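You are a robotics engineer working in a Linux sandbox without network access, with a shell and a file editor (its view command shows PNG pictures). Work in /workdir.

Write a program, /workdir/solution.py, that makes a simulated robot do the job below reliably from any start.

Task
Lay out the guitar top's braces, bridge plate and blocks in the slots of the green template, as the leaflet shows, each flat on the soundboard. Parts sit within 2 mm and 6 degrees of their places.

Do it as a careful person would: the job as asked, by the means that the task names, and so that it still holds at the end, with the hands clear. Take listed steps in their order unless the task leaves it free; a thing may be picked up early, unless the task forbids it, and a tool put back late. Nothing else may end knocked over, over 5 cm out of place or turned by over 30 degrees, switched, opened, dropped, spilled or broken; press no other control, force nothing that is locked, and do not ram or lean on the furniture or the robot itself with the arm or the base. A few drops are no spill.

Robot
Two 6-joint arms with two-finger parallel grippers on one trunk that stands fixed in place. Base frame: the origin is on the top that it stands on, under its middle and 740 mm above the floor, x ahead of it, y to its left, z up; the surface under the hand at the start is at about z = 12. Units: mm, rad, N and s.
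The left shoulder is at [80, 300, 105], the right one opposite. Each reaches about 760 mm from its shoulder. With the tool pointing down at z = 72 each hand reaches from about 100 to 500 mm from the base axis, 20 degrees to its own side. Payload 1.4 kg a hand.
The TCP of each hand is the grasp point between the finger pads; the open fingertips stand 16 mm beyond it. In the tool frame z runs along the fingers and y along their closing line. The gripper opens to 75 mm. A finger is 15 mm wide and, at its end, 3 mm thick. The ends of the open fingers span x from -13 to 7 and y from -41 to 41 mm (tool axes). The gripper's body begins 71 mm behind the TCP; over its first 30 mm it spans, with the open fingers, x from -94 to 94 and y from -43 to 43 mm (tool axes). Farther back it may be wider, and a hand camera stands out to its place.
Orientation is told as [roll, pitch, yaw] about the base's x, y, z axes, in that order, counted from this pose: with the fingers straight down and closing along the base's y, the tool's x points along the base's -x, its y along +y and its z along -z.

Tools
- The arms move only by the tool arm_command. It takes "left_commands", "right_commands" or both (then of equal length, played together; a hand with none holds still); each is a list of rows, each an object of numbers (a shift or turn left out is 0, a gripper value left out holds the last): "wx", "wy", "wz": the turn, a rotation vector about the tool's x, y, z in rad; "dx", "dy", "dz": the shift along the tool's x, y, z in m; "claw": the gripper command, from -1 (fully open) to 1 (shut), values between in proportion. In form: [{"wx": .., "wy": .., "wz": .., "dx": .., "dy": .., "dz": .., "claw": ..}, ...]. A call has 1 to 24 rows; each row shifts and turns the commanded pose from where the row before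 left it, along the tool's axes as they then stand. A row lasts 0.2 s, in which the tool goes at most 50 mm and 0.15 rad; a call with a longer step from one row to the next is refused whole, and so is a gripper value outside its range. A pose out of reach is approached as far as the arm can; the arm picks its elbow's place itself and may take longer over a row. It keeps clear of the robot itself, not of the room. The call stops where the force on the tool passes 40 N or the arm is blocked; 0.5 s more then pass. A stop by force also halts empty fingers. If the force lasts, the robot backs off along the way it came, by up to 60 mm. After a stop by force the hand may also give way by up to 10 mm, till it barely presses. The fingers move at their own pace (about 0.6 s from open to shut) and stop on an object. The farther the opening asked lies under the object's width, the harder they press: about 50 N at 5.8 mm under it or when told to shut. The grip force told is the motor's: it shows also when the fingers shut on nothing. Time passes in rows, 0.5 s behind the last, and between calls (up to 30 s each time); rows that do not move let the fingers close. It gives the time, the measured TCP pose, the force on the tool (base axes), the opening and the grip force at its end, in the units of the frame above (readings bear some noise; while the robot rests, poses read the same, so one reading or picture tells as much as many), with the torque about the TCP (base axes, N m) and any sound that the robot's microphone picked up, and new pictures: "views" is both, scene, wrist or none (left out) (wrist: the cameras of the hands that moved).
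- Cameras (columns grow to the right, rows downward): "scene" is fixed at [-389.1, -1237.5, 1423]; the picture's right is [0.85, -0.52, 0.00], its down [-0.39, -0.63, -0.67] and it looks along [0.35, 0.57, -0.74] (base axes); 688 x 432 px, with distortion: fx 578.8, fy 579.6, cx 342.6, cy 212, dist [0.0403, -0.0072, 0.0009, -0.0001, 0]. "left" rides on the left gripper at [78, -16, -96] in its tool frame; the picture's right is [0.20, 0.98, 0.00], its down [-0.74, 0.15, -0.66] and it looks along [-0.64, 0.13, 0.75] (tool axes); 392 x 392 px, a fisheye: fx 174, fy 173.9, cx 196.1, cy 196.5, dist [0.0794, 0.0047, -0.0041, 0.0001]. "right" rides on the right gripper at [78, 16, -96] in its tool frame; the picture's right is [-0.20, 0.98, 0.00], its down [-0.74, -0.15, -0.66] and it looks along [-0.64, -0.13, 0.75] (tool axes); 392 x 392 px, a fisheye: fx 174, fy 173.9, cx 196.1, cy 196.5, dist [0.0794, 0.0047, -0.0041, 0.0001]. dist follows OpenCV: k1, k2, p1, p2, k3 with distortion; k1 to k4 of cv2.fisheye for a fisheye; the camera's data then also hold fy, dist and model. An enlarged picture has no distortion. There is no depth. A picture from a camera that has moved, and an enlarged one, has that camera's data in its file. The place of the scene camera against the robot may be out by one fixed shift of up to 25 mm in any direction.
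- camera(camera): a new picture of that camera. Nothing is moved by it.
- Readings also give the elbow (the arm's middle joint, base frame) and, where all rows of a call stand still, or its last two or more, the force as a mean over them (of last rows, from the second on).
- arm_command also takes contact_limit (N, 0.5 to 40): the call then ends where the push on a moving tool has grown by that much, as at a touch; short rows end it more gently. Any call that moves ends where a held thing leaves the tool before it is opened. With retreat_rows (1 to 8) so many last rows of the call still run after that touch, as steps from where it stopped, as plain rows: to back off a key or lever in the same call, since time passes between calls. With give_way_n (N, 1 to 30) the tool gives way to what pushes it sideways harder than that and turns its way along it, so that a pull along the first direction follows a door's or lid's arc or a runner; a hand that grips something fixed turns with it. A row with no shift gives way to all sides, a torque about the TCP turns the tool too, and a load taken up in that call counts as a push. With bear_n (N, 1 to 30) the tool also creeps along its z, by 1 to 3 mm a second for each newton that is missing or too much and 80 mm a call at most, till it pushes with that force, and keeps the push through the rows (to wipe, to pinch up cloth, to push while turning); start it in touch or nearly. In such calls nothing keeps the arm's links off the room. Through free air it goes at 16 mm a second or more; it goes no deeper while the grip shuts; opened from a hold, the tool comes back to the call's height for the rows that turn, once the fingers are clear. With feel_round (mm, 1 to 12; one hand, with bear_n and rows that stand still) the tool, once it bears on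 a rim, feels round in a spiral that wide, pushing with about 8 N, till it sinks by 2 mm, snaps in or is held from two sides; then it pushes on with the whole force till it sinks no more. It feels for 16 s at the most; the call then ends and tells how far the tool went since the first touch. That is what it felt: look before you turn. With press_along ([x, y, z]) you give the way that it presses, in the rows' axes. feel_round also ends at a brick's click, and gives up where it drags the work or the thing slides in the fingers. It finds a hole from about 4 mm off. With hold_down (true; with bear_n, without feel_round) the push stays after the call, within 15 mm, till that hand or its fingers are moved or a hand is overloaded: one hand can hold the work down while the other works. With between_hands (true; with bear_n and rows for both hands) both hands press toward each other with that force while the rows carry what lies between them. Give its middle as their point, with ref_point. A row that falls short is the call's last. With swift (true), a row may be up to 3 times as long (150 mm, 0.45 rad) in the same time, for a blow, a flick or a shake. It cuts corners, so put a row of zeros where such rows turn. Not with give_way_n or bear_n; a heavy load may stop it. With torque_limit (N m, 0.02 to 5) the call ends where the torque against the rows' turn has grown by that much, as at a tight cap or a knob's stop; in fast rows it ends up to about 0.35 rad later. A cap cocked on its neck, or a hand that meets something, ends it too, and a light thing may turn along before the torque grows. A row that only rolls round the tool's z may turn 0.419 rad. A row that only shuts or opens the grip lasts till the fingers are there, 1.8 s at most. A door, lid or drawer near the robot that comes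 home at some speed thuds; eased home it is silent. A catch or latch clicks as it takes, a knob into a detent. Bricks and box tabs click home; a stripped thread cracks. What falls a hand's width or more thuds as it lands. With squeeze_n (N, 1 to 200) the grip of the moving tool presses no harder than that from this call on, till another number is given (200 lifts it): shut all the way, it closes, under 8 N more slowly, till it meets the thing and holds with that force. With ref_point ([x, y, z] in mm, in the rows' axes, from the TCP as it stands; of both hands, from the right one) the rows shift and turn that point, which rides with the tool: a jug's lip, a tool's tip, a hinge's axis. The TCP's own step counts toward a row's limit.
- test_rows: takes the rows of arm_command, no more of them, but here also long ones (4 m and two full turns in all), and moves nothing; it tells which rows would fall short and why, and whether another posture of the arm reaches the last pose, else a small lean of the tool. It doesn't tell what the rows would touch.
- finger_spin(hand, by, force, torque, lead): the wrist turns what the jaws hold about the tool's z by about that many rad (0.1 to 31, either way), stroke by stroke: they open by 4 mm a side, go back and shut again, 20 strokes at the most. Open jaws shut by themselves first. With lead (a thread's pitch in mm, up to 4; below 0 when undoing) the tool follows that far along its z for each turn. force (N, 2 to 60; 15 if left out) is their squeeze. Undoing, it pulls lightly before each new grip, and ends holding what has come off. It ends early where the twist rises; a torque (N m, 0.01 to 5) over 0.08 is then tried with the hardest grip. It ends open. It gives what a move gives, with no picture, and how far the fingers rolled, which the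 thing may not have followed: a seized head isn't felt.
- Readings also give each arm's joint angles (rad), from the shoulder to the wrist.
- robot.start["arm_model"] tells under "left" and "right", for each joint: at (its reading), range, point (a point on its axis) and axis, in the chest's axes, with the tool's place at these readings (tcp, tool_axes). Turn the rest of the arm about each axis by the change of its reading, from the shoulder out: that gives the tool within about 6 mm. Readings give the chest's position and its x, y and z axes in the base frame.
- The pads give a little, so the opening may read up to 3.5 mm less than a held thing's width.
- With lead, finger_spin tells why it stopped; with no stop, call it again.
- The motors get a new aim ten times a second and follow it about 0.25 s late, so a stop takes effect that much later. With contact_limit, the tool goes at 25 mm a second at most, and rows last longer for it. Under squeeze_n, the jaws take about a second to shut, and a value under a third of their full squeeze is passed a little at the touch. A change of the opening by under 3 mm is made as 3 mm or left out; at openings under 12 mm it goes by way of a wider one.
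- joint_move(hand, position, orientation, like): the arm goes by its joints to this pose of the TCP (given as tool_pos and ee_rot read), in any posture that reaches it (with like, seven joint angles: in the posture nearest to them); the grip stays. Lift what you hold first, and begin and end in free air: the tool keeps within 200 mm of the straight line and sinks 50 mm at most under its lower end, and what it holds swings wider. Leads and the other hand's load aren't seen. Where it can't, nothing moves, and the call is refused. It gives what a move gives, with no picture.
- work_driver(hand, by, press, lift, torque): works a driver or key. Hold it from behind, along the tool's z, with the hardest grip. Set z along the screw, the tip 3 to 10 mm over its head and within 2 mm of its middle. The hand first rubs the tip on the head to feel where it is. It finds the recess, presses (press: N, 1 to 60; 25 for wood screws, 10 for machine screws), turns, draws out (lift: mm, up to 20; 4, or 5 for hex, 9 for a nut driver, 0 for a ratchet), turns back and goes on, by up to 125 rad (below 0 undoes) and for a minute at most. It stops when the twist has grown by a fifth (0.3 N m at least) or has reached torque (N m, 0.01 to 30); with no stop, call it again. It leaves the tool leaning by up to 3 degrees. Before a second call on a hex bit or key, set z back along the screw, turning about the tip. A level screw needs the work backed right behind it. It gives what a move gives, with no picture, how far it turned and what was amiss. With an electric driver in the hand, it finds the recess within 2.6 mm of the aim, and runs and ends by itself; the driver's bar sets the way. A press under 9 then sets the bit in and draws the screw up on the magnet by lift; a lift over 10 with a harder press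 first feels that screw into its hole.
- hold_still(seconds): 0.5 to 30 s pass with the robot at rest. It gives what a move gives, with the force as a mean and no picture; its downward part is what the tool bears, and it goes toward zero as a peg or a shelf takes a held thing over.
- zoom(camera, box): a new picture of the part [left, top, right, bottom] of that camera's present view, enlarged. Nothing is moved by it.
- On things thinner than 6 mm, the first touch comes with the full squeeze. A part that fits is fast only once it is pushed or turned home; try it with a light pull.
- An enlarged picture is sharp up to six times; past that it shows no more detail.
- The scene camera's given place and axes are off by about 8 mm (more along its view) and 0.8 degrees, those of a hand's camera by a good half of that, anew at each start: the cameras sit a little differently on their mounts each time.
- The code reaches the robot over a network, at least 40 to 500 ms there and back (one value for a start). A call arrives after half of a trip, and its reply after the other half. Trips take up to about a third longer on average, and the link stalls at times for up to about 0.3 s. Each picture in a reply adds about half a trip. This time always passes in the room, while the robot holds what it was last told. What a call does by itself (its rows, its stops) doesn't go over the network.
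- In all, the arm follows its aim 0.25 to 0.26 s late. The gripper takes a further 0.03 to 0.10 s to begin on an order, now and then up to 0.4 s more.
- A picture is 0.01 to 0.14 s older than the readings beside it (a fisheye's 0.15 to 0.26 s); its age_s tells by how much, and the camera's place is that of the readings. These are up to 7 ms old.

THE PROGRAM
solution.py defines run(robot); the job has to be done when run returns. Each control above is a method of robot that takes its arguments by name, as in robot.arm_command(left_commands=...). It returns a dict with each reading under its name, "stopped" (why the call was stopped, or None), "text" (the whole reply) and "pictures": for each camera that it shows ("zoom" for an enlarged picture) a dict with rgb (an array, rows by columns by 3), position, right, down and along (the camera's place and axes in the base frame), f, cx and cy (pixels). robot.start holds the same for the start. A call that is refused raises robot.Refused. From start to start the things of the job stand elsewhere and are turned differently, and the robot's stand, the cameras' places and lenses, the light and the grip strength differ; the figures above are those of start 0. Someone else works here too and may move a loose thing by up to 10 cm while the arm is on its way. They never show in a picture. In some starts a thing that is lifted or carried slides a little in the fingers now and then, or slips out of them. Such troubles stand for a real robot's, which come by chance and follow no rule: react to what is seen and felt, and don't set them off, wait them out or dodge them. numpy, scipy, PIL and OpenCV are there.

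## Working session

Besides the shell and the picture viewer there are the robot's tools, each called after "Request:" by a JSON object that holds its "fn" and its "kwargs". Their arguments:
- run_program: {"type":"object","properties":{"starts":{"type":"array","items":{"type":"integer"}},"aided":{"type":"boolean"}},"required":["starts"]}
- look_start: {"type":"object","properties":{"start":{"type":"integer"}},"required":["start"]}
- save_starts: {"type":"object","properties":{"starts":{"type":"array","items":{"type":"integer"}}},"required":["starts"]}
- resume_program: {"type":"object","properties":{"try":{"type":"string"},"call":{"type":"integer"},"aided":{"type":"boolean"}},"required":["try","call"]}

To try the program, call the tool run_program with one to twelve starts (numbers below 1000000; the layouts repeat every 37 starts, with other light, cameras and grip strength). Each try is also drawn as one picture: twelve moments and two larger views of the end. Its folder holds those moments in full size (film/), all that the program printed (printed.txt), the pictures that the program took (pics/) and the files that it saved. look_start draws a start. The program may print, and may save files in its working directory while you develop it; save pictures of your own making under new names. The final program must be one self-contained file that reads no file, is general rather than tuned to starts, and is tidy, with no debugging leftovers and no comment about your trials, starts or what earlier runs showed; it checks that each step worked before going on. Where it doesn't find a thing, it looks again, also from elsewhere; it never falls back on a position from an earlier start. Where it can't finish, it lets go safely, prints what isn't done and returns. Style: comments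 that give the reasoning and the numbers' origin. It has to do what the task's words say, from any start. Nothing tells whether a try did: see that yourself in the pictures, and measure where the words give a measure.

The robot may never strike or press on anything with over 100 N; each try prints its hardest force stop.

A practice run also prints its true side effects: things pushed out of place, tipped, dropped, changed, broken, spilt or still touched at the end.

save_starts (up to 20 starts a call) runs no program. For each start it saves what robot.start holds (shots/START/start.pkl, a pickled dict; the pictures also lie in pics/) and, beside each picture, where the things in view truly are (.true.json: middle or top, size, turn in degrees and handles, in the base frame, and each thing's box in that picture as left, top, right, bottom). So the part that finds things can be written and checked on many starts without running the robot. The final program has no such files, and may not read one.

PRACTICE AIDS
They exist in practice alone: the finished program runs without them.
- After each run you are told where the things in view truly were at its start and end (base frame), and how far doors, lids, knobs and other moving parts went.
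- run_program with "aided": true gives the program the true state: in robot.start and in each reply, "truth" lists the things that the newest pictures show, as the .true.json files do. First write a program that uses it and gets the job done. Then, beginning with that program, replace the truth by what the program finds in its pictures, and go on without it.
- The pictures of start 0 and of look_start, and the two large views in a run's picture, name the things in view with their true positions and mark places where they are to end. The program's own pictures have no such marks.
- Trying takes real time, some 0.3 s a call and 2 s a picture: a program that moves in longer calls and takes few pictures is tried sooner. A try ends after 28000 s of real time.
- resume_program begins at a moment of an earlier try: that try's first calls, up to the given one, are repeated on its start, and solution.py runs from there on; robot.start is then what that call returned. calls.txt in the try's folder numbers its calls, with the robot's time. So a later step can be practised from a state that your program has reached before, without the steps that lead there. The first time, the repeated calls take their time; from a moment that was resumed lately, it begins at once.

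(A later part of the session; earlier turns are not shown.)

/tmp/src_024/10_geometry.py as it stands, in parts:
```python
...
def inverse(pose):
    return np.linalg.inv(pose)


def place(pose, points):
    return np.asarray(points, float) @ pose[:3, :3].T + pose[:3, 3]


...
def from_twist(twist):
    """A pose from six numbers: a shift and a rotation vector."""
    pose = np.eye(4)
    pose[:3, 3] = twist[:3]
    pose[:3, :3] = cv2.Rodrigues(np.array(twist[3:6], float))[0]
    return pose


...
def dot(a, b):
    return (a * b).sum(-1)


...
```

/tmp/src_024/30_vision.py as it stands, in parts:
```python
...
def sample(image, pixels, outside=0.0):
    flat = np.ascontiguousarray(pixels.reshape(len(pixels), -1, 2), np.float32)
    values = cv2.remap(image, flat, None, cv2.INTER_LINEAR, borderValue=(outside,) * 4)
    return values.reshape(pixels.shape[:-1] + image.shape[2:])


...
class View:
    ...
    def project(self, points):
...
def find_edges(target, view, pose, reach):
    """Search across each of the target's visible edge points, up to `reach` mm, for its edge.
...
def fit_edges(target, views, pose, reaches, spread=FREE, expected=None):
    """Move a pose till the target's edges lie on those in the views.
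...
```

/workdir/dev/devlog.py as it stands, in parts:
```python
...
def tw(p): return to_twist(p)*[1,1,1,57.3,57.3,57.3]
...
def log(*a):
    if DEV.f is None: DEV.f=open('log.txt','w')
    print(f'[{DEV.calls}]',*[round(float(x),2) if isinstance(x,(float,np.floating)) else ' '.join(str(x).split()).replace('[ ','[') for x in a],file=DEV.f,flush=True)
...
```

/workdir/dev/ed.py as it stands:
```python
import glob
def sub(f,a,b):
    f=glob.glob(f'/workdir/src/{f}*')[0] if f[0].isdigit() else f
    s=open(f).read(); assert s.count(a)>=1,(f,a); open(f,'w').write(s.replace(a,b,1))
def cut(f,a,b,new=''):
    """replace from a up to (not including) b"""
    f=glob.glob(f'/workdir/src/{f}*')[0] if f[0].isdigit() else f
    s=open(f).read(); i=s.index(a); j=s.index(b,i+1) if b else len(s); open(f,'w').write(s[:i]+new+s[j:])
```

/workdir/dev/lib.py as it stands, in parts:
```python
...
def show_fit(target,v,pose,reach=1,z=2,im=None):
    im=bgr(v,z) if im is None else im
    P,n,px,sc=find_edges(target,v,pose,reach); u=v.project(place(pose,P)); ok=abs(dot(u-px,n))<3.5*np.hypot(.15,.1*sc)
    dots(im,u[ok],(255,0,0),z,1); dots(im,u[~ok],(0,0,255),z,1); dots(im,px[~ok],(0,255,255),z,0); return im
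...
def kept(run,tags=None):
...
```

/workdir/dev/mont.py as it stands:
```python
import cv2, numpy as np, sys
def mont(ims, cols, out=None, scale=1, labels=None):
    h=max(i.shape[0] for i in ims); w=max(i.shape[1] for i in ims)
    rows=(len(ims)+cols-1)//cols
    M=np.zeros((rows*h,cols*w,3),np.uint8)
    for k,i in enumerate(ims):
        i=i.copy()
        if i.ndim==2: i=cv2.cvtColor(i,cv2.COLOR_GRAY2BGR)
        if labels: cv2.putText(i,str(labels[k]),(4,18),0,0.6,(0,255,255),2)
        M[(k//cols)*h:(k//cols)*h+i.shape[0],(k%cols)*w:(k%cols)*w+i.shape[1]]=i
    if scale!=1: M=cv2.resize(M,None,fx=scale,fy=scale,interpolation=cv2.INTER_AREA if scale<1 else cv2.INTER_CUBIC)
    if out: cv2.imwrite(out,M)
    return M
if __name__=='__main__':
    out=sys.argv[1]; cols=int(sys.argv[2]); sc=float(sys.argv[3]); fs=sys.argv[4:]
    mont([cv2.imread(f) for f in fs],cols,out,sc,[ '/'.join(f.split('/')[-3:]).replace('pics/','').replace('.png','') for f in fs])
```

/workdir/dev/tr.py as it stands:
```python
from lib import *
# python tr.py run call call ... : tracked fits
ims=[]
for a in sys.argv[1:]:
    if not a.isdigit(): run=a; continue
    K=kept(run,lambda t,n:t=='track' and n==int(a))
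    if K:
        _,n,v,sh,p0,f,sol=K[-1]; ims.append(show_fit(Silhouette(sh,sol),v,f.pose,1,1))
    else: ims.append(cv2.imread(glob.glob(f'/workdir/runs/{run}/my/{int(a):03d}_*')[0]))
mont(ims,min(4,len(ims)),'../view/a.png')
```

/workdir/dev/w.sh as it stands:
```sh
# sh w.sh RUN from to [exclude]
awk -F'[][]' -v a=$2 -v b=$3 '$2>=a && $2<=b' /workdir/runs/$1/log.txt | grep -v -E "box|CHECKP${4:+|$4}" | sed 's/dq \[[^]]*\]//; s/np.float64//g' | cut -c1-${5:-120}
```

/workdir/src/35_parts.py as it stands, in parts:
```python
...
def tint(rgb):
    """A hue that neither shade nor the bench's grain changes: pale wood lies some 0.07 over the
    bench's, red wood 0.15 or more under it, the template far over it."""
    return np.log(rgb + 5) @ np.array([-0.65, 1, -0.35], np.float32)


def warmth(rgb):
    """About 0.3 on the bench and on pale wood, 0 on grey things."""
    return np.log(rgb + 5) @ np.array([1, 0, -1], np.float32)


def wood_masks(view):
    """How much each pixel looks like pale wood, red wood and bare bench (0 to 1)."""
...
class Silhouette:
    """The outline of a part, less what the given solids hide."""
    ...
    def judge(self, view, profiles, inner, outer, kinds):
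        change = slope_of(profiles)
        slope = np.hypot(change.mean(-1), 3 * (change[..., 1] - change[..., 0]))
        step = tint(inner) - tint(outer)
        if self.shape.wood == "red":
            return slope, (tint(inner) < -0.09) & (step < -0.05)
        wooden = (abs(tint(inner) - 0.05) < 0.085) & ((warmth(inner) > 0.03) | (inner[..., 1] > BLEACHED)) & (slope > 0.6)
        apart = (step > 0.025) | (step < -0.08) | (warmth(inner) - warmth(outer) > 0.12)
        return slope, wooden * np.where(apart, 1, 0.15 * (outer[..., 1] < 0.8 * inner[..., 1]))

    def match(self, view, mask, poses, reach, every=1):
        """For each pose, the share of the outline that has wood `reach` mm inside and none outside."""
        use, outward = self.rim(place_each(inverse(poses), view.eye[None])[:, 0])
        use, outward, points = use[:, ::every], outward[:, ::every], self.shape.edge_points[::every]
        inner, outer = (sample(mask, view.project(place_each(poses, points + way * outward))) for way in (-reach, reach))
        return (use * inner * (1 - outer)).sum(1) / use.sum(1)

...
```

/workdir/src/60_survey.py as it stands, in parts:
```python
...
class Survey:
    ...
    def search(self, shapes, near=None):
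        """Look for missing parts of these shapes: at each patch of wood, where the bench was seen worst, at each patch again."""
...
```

```bash
cd /workdir; sh dev/w.sh 026_start18 748 790 "glide|settle" 130;  sh dev/w.sh 026_start18 1030 1137 "glide|settle|side|home|end \[" 130 | grep -E "track|sight|SETB|plan|rim"; sh dev/w.sh 026_start11 844 890 "glide|settle" 130 | grep -E "track|sight|SETB|plan|rim"
```

```text
[748] plan direct neck block 0.02 left [3.9 0. 49.4 180. -5. 180. ]
[753] track neck block 0.99 77 [0.1 -0.8 1. -0.2 0. 0.3] z 0.22
[755] track neck block 0.99 77 [-0.5 -0. 0.4 -0. -0. -0.1] z 0.57
[758] shut 25.2 [-0.3 -0.3 -0.3 -0. 0.2 0.2] 54.9
[760] track neck block 1.0 49 [-0.1 0.5 0.4 0.2 0. -0.5] z 45.61
[765] track neck block 1.0 49 [-0.1 -0. 0.1 0.1 0.1 -0.1] z 25.54
[765] sight left 0.75 117 [0.79 -1.2 0.98 -0.05 -0.11 -0.09]
[769] rim at 3.27 [3.9 1.6 3.3 -0.3 -0.2 -0.2]
[771] side [[-1.4 1. 0.4] [-0.9 1.5 8.1]] F [5. -5. -2.]
[772] end [[0.3 1.7 -0.1] [1.1 1.8 9. ]] F [-6. 2. 4.]
[773] home [[0.2 0.6 -0.1] [0.2 0.7 -0.1]] F [-4. 4. 5.]
[774] sight left 0.81 113 [1.27 -2.85 2.06 -0.26 -1.32 -0.66]
[774] OFF neck block [-0.2 -0.1 2.3] 30.66 (0, 0.0, 0.0)
[778] track neck block 0.98 48 [-0.2 -0.1 -0.2 -0.3 -0.2 0. ] z 26.0
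[778] sight left 0.78 122 [0.9 -1.43 0.76 0. -0.08 -0.24]
[783] rim at 3.31 [3.3 -1.7 3.3 -0. -0.2 -0.1]
[785] side [[-3.9 2.3 0.2] [-3.3 2.8 8.1]] F [-4. -5. 1.]
[786] end [[-0.9 0.5 -0.2] [-0.1 0.4 9.4]] F [-6. -3. 5.]
[787] home [[-0.9 0.9 2.5] [-0.9 0.6 2.8]] F [4. 4. 8.]
[788] sight left 0.82 113 [1.09 -3.2 -0.02 -0.35 -0.96 -0.63]
[788] OFF neck block [1.5 0.9 6. ] 34.18 (1, 3.0, 4.0)
[1031] track end block 0.62 46 [-0.1 -1.1 -0.5 0. -0. 0.1] z -1.69
[1036] track end block 1.0 48 [0.5 0.2 -0.1 0. -0. 0.1] z 46.74
[1042] track end block 0.67 32 [0.1 -0.1 -0. -0. 0.2 -0. ] z 26.14
[1042] sight right 0.97 84 [0.22 -2.65 -0.91 -0. -0.17 0.54]
[1047] rim at 4.5 [8. 2. 4.8 -0.2 -1.2 0.2]
[1053] sight right 0.38 28 [2.48 3.5 -11.31 0.36 -0.69 0.5 ]
[1053] SETBACK the template does not show
[1070] plan direct end block 1.46 right [29.8 0. 50.4 180. -40. 180. ]
[1074] track end block 0.85 51 [-1.6 -0.4 -0.9 -0. -0. -0. ] z 0.56
[1076] track end block 0.85 51 [-0. 0.6 -0.6 0. -0. -0. ] z -0.08
[1084] track end block 0.88 43 [2.7 -0.6 0.3 -0.2 0.5 0.3] z 46.02
[1090] track end block 0.79 38 [0.5 0.1 0.6 -0.2 -1.6 -0.2] z 25.34
[1090] sight right 0.94 95 [0.09 -2.63 -0.51 0.03 -0.19 0.5 ]
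[1094] rim at 2.92 [3.6 0.8 2.9 -0.1 -0.1 -0.3]
[1100] sight right 1.0 45 [0.64 -1.16 -2.03 0.14 -0.05 0.5 ]
[1100] SETBACK the template does not show
[1116] plan direct end block 0.0 right [1. -0. 57. 180. 0. -0.]
[1121] track end block 0.84 62 [-0.4 1. 0. 0.3 -0.1 -0.2] z 0.04
[1123] track end block 0.81 60 [-1.2 0.7 0.4 0.1 -0.1 0. ] z 0.48
[1131] track end block 0.86 36 [-0.3 -0.5 -0.1 -0.6 0.2 -0.1] z 44.17
[1137] track end block 0.46 23 [-1.1 -0.2 -0.1 2. 0.9 -0.4] z 27.15
[1137] SETBACK the end block is not where it was
[844] plan direct end block 0.82 right [23. 0. 54.1 180. -30. 180. ]
[848] track end block 1.0 74 [1.3 1.1 0.4 0. 0.2 0.1] z -2.05
[850] track end block 1.0 74 [-0.1 -0.8 -1.1 0.1 0.1 0.1] z -3.18
[855] track end block 0.9 43 [0.6 -0.4 0.3 0.1 0.6 0.2] z 44.55
[861] track end block 0.85 41 [-0.3 -0. 0.3 -0.1 0.2 0.1] z 24.7
[861] sight right 0.85 100 [1.51 -2.05 -0.15 -0.58 -0.36 0.05]
[867] rim at 1.72 [4.1 0.4 1.8 -0.3 -0.5 -0. ]
[873] sight right 0.98 52 [0.56 -3.07 0.45 -1.37 -0.57 -0.36]
[877] track end block 0.75 36 [-2. 0.3 -0.4 -0.3 0.7 -0.1] z 29.32
[877] sight right 0.89 99 [2.08 -1.85 0.09 -0.66 -0.39 -0.25]
[881] rim at 3.5 [3.1 -2. 3.5 -0.1 0.1 0.1]
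[887] sight right 1.0 49 [1.76 -2.81 -0.25 -1.09 -0.25 -0.04]
[887] SETBACK the template does not show
```

```bash
cd /workdir/dev; rm -f ../view/a.png; python tr.py 026_start18 764 774 1031 1041 1042 1053 1136 1137
```

```text
(no output)
```

View /workdir/view/a.png

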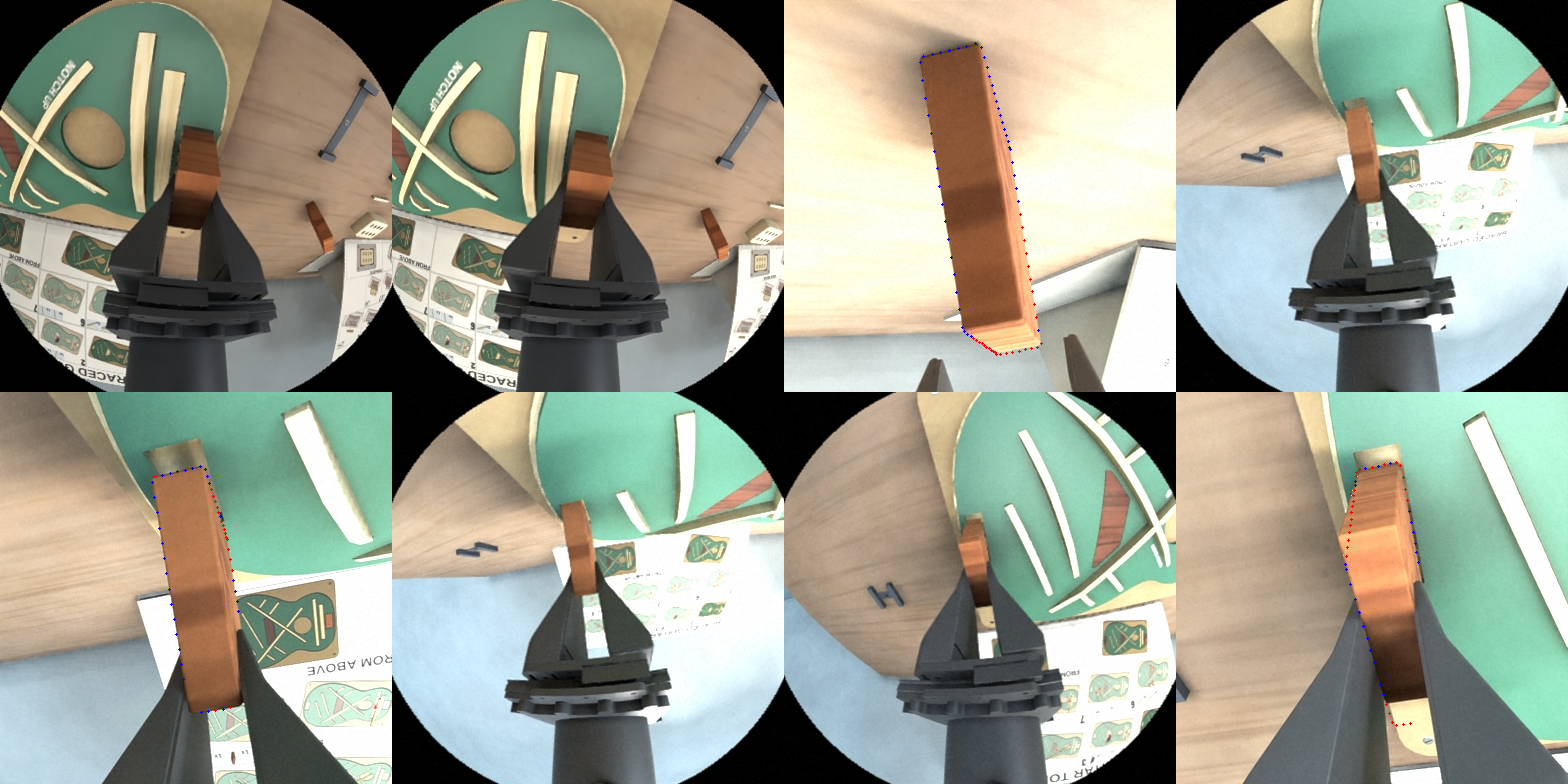

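```bash
cd /workdir; cat > dev/home.py <<'E'
import sys,re,glob
nums=lambda s:[float(x) for x in re.findall(r'-?\d+\.?\d*',s)]
for f in sorted(glob.glob(f'/workdir/runs/{sys.argv[1]}*/log.txt')):
    r=None; out=[]
    for l in open(f):
        m=re.match(r'\[(\d+)\] (\w+) (.*)',l.replace('np.float64','').strip())
        if not m: continue
        if m[2]=='rim': r=nums(m[3])[0]
        if m[2]=='home': h=nums(m[3])
        if m[2]=='OFF':
            v=nums(m[3]); name=''.join(w[0] for w in re.match(r'[a-z ]+',m[3])[0].split())
            out.append(f"{name} r{r} z{(h[2]+h[5])/2:.1f} F{h[8]:.0f} zf{(h[2]+h[5])/2+.1*h[8]:.1f} s{v[2]} t{v[-1]:.0f}"); r=None
    print(' | '.join(out)); print()
E
python dev/home.py 026
```

```text
fb r2.91 z0.8 F7 zf1.6 s2.2 t4 | bp r2.5 z2.5 F21 zf4.6 s4.5 t7 | lcb r2.05 z-0.6 F6 zf0.0 s0.3 t0 | ucb rNone z-1.8 F3 zf-1.5 s-0.9 t0 | lfb r0.8 z-1.4 F4 zf-1.0 s-1.3 t0 | sfb r2.41 z0.0 F9 zf0.9 s1.4 t0 | sfb r4.28 z-0.2 F4 zf0.2 s0.7 t0 | lfb r3.98 z1.0 F14 zf2.4 s1.9 t4 | lfb r2.5 z1.1 F12 zf2.2 s1.7 t3 | sfb r1.64 z-0.5 F16 zf1.1 s1.6 t0 | ltb r4.4 z-0.5 F4 zf-0.0 s-0.0 t0 | stb r3.69 z0.1 F5 zf0.7 s0.5 t0 | tb r3.22 z-0.0 F8 zf0.8 s1.0 t0 | nb r3.13 z-0.5 F2 zf-0.2 s0.8 t0 | eb r1.72 z0.8 F8 zf1.6 s-0.7 t1 | eb r2.14 z-0.5 F5 zf0.0 s2.0 t0 | eb r3.19 z-0.6 F3 zf-0.2 s1.0 t0

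fb r3.81 z0.6 F4 zf1.0 s1.6 t3 | bp r3.43 z1.6 F11 zf2.8 s3.2 t6 | lcb r3.98 z-0.3 F4 zf0.1 s0.2 t0 | ucb rNone z-0.7 F9 zf0.2 s-0.2 t0 | lfb r2.4 z-0.2 F9 zf0.8 s0.5 t0 | sfb r3.74 z-0.5 F5 zf0.0 s0.6 t0 | lfb r3.53 z0.0 F5 zf0.5 s0.4 t0 | sfb r2.93 z-1.1 F8 zf-0.3 s-0.8 t0 | ltb r2.48 z-0.6 F7 zf0.1 s0.2 t0 | stb r3.42 z-0.4 F7 zf0.3 s0.8 t0 | tb r3.09 z-0.5 F7 zf0.2 s-0.4 t0 | nb r3.27 z-0.1 F5 zf0.4 s2.3 t0 | nb r3.31 z2.6 F8 zf3.5 s6.0 t4 | nb r3.17 z0.1 F7 zf0.8 s2.2 t0 | nb r3.14 z0.2 F7 zf0.9 s2.5 t0 | nb r3.21 z3.0 F8 zf3.8 s6.4 t4 | nb r3.57 z-0.4 F9 zf0.5 s1.8 t0 | nb r3.01 z-0.5 F5 zf0.0 s2.3 t0 | nb r3.45 z-0.3 F4 zf0.1 s2.5 t0 | nb r3.38 z0.1 F7 zf0.8 s2.5 t0 | nb r3.38 z-0.2 F3 zf0.2 s2.6 t0 | nb r3.04 z-0.3 F5 zf0.2 s2.0 t0 | nb r3.61 z-0.6 F3 zf-0.3 s2.0 t0 | nb r3.43 z0.0 F6 zf0.6 s1.8 t0 | nb r3.59 z-0.3 F6 zf0.3 s2.0 t0 | nb r2.62 z2.6 F9 zf3.5 s6.7 t4
```

```bash
cd /workdir/dev; cat > t24.py <<'E'
from lib import *
for n in sys.argv[2:]:
    _,n,v,sh,p0,f,sol=kept(sys.argv[1],lambda t,k:t=='track' and k==int(n))[-1]
    S=Silhouette(sh,sol); P,nr,px,sc=find_edges(S,v,f.pose,1); u=v.project(place(f.pose,P)); e=dot(u-px,nr); ok=abs(e)<3.5*np.hypot(.15,.1*sc)
    rgb=cv2.GaussianBlur(v.rgb,(0,0),.7); i=sample(rgb,u-2.5*nr); o=sample(rgb,u+2.5*nr)
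    print(n)
    for k in np.flatnonzero(~ok)[::3]: print(u[k].round(),e[k].round(1),i[k].round(),o[k].round(),'tint',tint(i[k]).round(2),tint(o[k]).round(2),'warm',warmth(i[k]).round(2),warmth(o[k]).round(2))
E
python t24.py 026_start18 1031 1042 1137
```

```text
1031
[236. 214.] nan [253. 190. 141.] [254. 254. 236.] tint -0.08 0.02 warm 0.57 0.07
[242. 253.] nan [251. 197. 146.] [254. 254. 232.] tint -0.05 0.03 warm 0.53 0.09
[248. 291.] nan [250. 199. 151.] [255. 254. 254.] tint -0.05 -0.0 warm 0.49 0.0
[257. 343.] nan [250. 231. 183.] [168. 170. 157.] tint 0.03 0.04 warm 0.3 0.06
[241. 349.] nan [239. 222. 180.] [184. 194. 190.] tint 0.02 0.04 warm 0.28 -0.03
[222. 353.] nan [242. 228. 188.] [189. 200. 198.] tint 0.03 0.04 warm 0.25 -0.04
[192. 340.] nan [251. 204. 148.] [181. 186. 182.] tint -0.02 0.02 warm 0.52 -0.0
[200. 345.] nan [250. 214. 163.] [185. 192. 189.] tint -0.0 0.03 warm 0.42 -0.02
[207. 350.] nan [248. 222. 174.] [187. 195. 194.] tint 0.01 0.03 warm 0.35 -0.03
[212. 354.] nan [234. 221. 189.] [188. 198. 196.] tint 0.02 0.04 warm 0.21 -0.04
1042
[226. 145.] nan [179. 132. 100.] [128. 195. 164.] tint -0.09 0.33 warm 0.56 -0.24
[223. 133.] nan [181. 133.  99.] [121. 181. 150.] tint -0.09 0.31 warm 0.58 -0.21
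[217. 115.] nan [178. 127.  93.] [137. 146. 119.] tint -0.11 0.11 warm 0.63 0.14
[211.  97.] nan [177. 125.  90.] [127. 130. 104.] tint -0.11 0.09 warm 0.64 0.19
[230. 167.] nan [188. 141. 107.] [138. 212. 180.] tint -0.09 0.33 warm 0.54 -0.26
[230. 315.] nan [80. 55. 35.] [195. 225. 205.] tint -0.09 0.12 warm 0.77 -0.05
1137
[183.  77.] nan [130.  99.  75.] [107. 105.  83.] tint -0.08 0.07 warm 0.52 0.25
[220.  70.] nan [137. 102.  74.] [235. 216. 166.] tint -0.07 0.04 warm 0.59 0.34
[178.  98.] -1.6 [194. 133.  93.] [ 97. 105.  88.] tint -0.12 0.11 warm 0.71 0.1
[176. 114.] nan [191. 127.  88.] [184. 127.  89.] tint -0.14 -0.12 warm 0.75 0.7
[174. 133.] nan [199. 132.  90.] [188. 125.  84.] tint -0.13 -0.13 warm 0.77 0.77
[171. 155.] nan [255. 182. 122.] [255. 180. 120.] tint -0.08 -0.09 warm 0.72 0.73
[229.  97.] nan [193. 141. 105.] [142. 152. 126.] tint -0.1 0.11 warm 0.59 0.11
[210. 312.] nan [150. 131. 105.] [122. 112.  98.] tint -0.01 -0.01 warm 0.35 0.2
[220. 333.] nan [253. 240. 193.] [242. 227. 182.] tint 0.04 0.03 warm 0.26 0.28
```

```bash
cd /workdir; cat > /tmp/p6.py <<'E'
from ed import *
sub('35','return slope, (tint(inner) < -0.09) & (step < -0.05)','return slope, (tint(inner) - warmth(inner) / 5 < -0.14) & (step < -0.05)')
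E
PYTHONPATH=dev python /tmp/p6.py; sh dev/w.sh 026_start18 1116 1137 "xx" 130; cd dev; rm -f ../view/a.png; python tr.py 026_start18 1121 1123 1131 1137
```

```text
[1116] plan direct end block 0.0 right [1. -0. 57. 180. 0. -0.]
[1120] settle [1.35 -1.43 -1.79 0.07 0.23 0.24]
[1121] track end block 0.84 62 [-0.4 1. 0. 0.3 -0.1 -0.2] z 0.04
[1122] glide off [-0.6 0.4 -1.5]  F [2.81 6.65 1.46]
[1123] track end block 0.81 60 [-1.2 0.7 0.4 0.1 -0.1 0. ] z 0.48
[1124] glide off [-0.4 -1. -2.6]  F [2.8 4.7 1.1]
[1125] glide off [-0.4 -1.7 0.1]  F [-0.6 -1.4 -1.7]
[1126] glide off [-0.6 -1. -1.8]  F [2. 4.4 1.5]
[1127] glide off [-1.3 -0.9 0. ]  F [-1.3 -4.9 -2.5]
[1128] glide off [-0.3 0.3 -1.5]  F [0.7 1.7 2. ]
[1129] shut 14.0 [-0.7 -0.3 1.2 0.3 0. -0.1] 55.4
[1131] track end block 0.86 36 [-0.3 -0.5 -0.1 -0.6 0.2 -0.1] z 44.17
[1134] glide off [1.7 -1.7 0.2]  F [-0.2 1.1 5.1]
[1135] settle [-1.38 -0.66 -0.2 -0.06 -0.1 -0.11]
[1137] track end block 0.46 23 [-1.1 -0.2 -0.1 2. 0.9 -0.4] z 27.15
[1137] SETBACK the end block is not where it was
```

View /workdir/view/a.png

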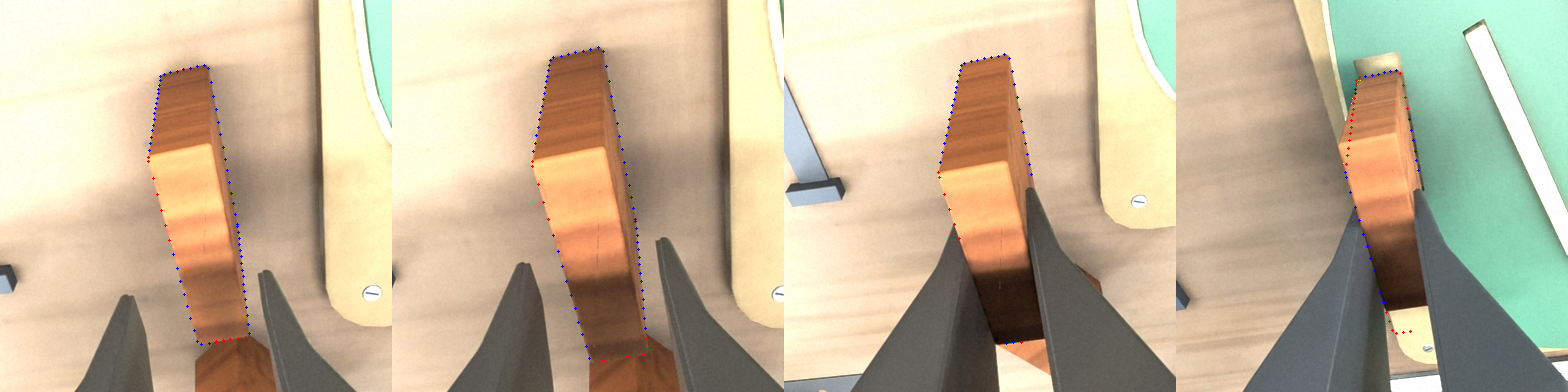

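```bash
cd /workdir/dev; cat > t25.py <<'E'
from lib import *
rng=np.random.default_rng(0); ims=[]
for n in sys.argv[2:]:
    _,n,v,sh,p0,f,sol=kept(sys.argv[1],lambda t,k:t=='track' and k==int(n))[-1]
    S=Silhouette(sh,sol); spread=np.array((6,.3,4,.02,.15,.01))
    for k in range(3):
        starts=np.array([p0@from_twist(t) for t in rng.normal(size=(400,6))*spread])
        st=S.search(v,wood_masks(v)[sh.wood],starts,spread/2,rng); f=fit_edges(S,[v],st,(3,1.5,1,.6),spread,p0)
        tip=place(v.tool,(0,0,8))
        print(n,f.share,f.error,tw(inverse(p0)@f.pose),'pad on part',place(inverse(p0),tip),place(inverse(f.pose),tip))
    ims.append(show_fit(S,v,f.pose,1,1))
mont(ims,len(ims),'../view/a.png')
E
python t25.py 026_start18 1137 1090 1084; for r in 026_start18 026_start11; do grep -E "track" ../runs/$r/log.txt | sed 's/np.float64//g' | awk '{z=$NF} z>22' | sed 's/ brace//; s/track //' | awk '{printf "%s; ", $0} END{print "\n"}' | sed 's/ z [0-9.]*//g'; done
```

```text
1137 0.7428571428571429 1.6742814782647033 [-3.59  0.15 -8.28  0.89  5.85 -0.11] pad on part [-1.57 -0.02 47.88] [-3.71  0.7  56.07]
1137 0.7647058823529411 1.5795010120546418 [-3.6   0.15 -8.35  0.83  5.76 -0.1 ] pad on part [-1.57 -0.02 47.88] [-3.62  0.64 56.15]
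1137 0.8095238095238095 1.3598598431230484 [-3.02 -0.03 -3.87  1.2   6.29 -0.05] pad on part [-1.57 -0.02 47.88] [-4.23  1.09 51.59]
1090 1.0 0.42250691784955546 [-0.88  0.25  1.29 -0.17 -0.99 -0.21] pad on part [-8.    0.52 51.74] [-6.25  0.1  50.56]
1090 1.0 0.42305919342083104 [-0.89  0.25  1.29 -0.17 -0.98 -0.21] pad on part [-8.    0.52 51.74] [-6.25  0.1  50.56]
1090 1.0 0.42206880758819315 [-0.87  0.25  1.28 -0.17 -0.99 -0.21] pad on part [-8.    0.52 51.74] [-6.25  0.1  50.57]
1084 1.0 0.3179016661033391 [ 0.37 -0.4   2.4  -0.5  -0.03  0.03] pad on part [-4.8  -0.   52.13] [-5.15 -0.03 49.73]
1084 1.0 0.3159903126183257 [ 0.36 -0.4   2.4  -0.5  -0.02  0.03] pad on part [-4.8  -0.   52.13] [-5.15 -0.03 49.73]
1084 1.0 0.3165761437583801 [ 0.37 -0.4   2.4  -0.5  -0.02  0.03] pad on part [-4.8  -0.   52.13] [-5.15 -0.03 49.73]
[211] flat 1.0 40 [-0. -0.7 -1.2 -2.2 -0.5 -0.2]; [241] flat 0.98 41 [0.4 -0.4 -0. 0.1 -0.1 -0.6]; [246] flat 0.98 41 [-0. -0.1 -0.1 -0.1 0.1 -0. ]; [286] bridge plate 1.0 56 [0.5 -0. 2.7 0. -0.1 -0.1]; [311] bridge plate 1.0 57 [-0.8 -0.1 0.4 -0.4 -0.3 0.1]; [316] bridge plate 0.91 52 [0. 0. 0.2 -0.1 0.2 -0.1]; [357] lower cross 0.76 32 [0.8 -0.1 0. -0.2 -1.2 0. ]; [388] lower cross 0.98 47 [-0.9 0.2 0.1 -0.5 -0. 0. ]; [394] lower cross 0.96 46 [-0.3 0.3 0.1 -0.3 -0.2 -0.1]; [425] upper cross 0.93 39 [-0.3 0.1 0.1 -0.8 -0.1 0.1]; [431] upper cross 1.0 42 [0.2 -0.1 -0. 0.1 -0.4 -0.1]; [458] long finger 1.0 24 [1. 0. 0.1 0.7 0.1 -0. ]; [463] long finger 1.0 16 [-0.2 -0. 0. 0.2 0.1 0.1]; [496] short finger 0.95 18 [0.4 0. 0. -0.2 -0.1 0.2]; [502] short finger 1.0 12 [0.4 -0.1 -0. -0.1 -0. 0. ]; [538] long finger 0.96 22 [-0.3 0.3 0.2 0.6 0.2 -0.4]; [566] long finger 1.0 26 [-0.7 0.4 0.1 -0.1 0.1 -0.2]; [571] long finger 1.0 26 [-0.1 -0.1 0. -0.1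 0.3 -0. ]; [607] short finger 0.86 19 [-1. -0.2 0.1 0.1 0.1 0.2]; [614] short finger 0.82 18 [-0.2 0.1 -0. -0.1 -0. -0. ]; [645] long tone bar 1.0 41 [1.6 0.2 0.1 -1. -0.2 0.1]; [651] long tone bar 1.0 41 [0.2 -0. 0. -0.2 -0.2 -0.1]; [685] short tone bar 1.0 33 [0.4 0. 0. 0.1 0.2 -0.1]; [690] short tone bar 1.0 33 [-0.2 -0. 0. 0. 0.1 0.1]; [725] transverse bar 0.87 39 [1.6 0.3 0.1 -0.4 0.2 -0.5]; [730] transverse bar 0.96 43 [0. 0. 0.1 -0.1 -0.1 0.1]; [760] neck block 1.0 49 [-0.1 0.5 0.4 0.2 0. -0.5]; [765] neck block 1.0 49 [-0.1 -0. 0.1 0.1 0.1 -0.1]; [778] neck block 0.98 48 [-0.2 -0.1 -0.2 -0.3 -0.2 0. ]; [792] neck block 0.98 48 [-0. -0.1 -0.3 -0.1 -0.2 -0. ]; [806] neck block 1.0 49 [-0.1 0. -0.4 -0.2 -0.1 0. ]; [819] neck block 1.0 49 [-0. -0. -0.5 -0.1 -0.3 -0. ]; [849] neck block 1.0 48 [0.5 0.1 -0.1 -0.3 -0.1 -0.4]; [855] neck block 1.0 48 [0. -0.1 -0.1 -0. 0. -0.2]; [867] neck block 0.98 47 [-0.1 0. -0.1 -0.2 0.1 -0.1]; [881] neck block 1.0 49 [-0.2 0.1 -0.4 0.1 0. 0. ]; [894] neck block 1.0 48 [-0.1 0.1 -0.3 0. 0. 0.1]; [907] neck block 1.0 48 [0.2 -0. -0.4 -0.4 -0.5 -0.1]; [940] neck block 1.0 49 [-0. 0.2 0.2 -0.3 -0. -0.5]; [946] neck block 0.98 48 [-0.1 0. 0.1 0.1 0. -0.1]; [960] neck block 1.0 49 [-0.3 -0.1 -0.3 -0. -0.2 -0. ]; [974] neck block 0.9 44 [0.1 -0. -0.2 -0.2 -0.1 -0. ]; [987] neck block 0.92 45 [-0.1 0. -0.2 0. -0.2 -0. ]; [999] neck block 1.0 49 [0.1 0.1 -0.2 -0. 0.3 0. ]; [1036] end block 1.0 48 [0.5 0.2 -0.1 0. -0. 0.1]; [1042] end block 0.67 32 [0.1 -0.1 -0. -0. 0.2 -0. ]; [1084] end block 0.88 43 [2.7 -0.6 0.3 -0.2 0.5 0.3]; [1090] end block 0.79 38 [0.5 0.1 0.6 -0.2 -1.6 -0.2]; [1131] end block 0.86 36 [-0.3 -0.5 -0.1 -0.6 0.2 -0.1]; [1137] end block 0.46 23 [-1.1 -0.2 -0.1 2. 0.9 -0.4]; 

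[236] flat 0.95 35 [-0.1 -0.3 -0.2 -4. 2.6 -0.9]; [271] flat 1.0 40 [-1. -0.4 0. 0.1 -0.6 0.4]; [277] flat 0.95 38 [-1.5 -0.1 0. 0. -0.2 0.1]; [319] bridge plate 1.0 51 [1.6 0.2 1.8 0.8 0.8 0.1]; [345] bridge plate 0.98 57 [1.2 -0.3 0.6 -0.3 0. 0.3]; [350] bridge plate 0.93 53 [-0. 0. 0.4 -0.3 0.5 -0.1]; [383] lower cross 0.73 35 [0.2 -0.1 -0. 0.1 -0.3 0.2]; [409] lower cross 0.68 30 [0.6 -0.2 0. 0.4 -0.1 0.6]; [415] lower cross 0.7 31 [-0.1 -0. 0. 0.1 -0.1 -0.1]; [450] upper cross 0.75 36 [-0.2 -0.3 0.1 0.4 0.1 0.5]; [479] upper cross 0.75 36 [-0.6 0.2 0. -0.6 0. 0.4]; [484] upper cross 0.72 34 [-0.2 0.1 0. -0.2 -0.1 -0. ]; [510] long finger 1.0 25 [0.6 -0.3 0.2 0.7 0.6 0.5]; [515] long finger 1.0 17 [-0.5 0. 0. 0.6 0.1 0. ]; [554] short finger 1.0 22 [-0.2 -0.3 0.1 -0. 0.2 0.2]; [560] short finger 0.83 10 [-0.2 0.1 -0. 0. -0. -0. ]; [574] short finger 0.9 9 [-0.4 0.2 -0.1 -0.2 -0.1 -0. ]; [611] long finger 1.0 25 [0.1 -0.1 0. 0.1 0.1 0.2]; [617] long finger 0.74 20 [-1.2 -0. -0. 0.1 -0.1 -0. ]; [631] long finger 0.88 22 [1.4 -0. 0. 0. -0. -0.1]; [667] short finger 1.0 20 [-2.7 0.2 0.1 -0.1 -0.4 0.2]; [673] short finger 0.8 16 [0. 0. 0. -0.1 -0.1 0.1]; [709] long tone bar 0.93 38 [-0.5 0.1 0. -0.3 -0.2 0.3]; [715] long tone bar 0.9 37 [0.1 -0. 0. -0.3 0. -0. ]; [745] short tone bar 0.97 35 [-0.1 -0.1 0. 0.1 0.1 0.3]; [750] short tone bar 0.97 35 [-0.1 0. -0. 0.1 -0. 0.1]; [787] transverse bar 1.0 44 [-0.6 0. -0. -0.4 -0.2 0.2]; [792] transverse bar 0.98 43 [-0.5 0. -0.1 0.1 0.3 0.1]; [821] neck block 0.98 51 [0.1 -0.4 0.3 -0.2 0.1 -0.3]; [826] neck block 1.0 52 [0.1 -0. 0. -0.1 -0.1 -0. ]; [855] end block 0.9 43 [0.6 -0.4 0.3 0.1 0.6 0.2]; [861] end block 0.85 41 [-0.3 -0. 0.3 -0.1 0.2 0.1]; [877] end block 0.75 36 [-2. 0.3 -0.4 -0.3 0.7 -0.1]; [911] end block 1.0 41 [-0.3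 -0.4 -0.1 -0.4 0.1 0.4]; [917] end block 1.0 41 [0.1 0.1 -0.1 0. 0. 0.2]; [932] end block 0.95 39 [-0.4 0.4 -0. 0.1 -0.4 -0.1]; 
```

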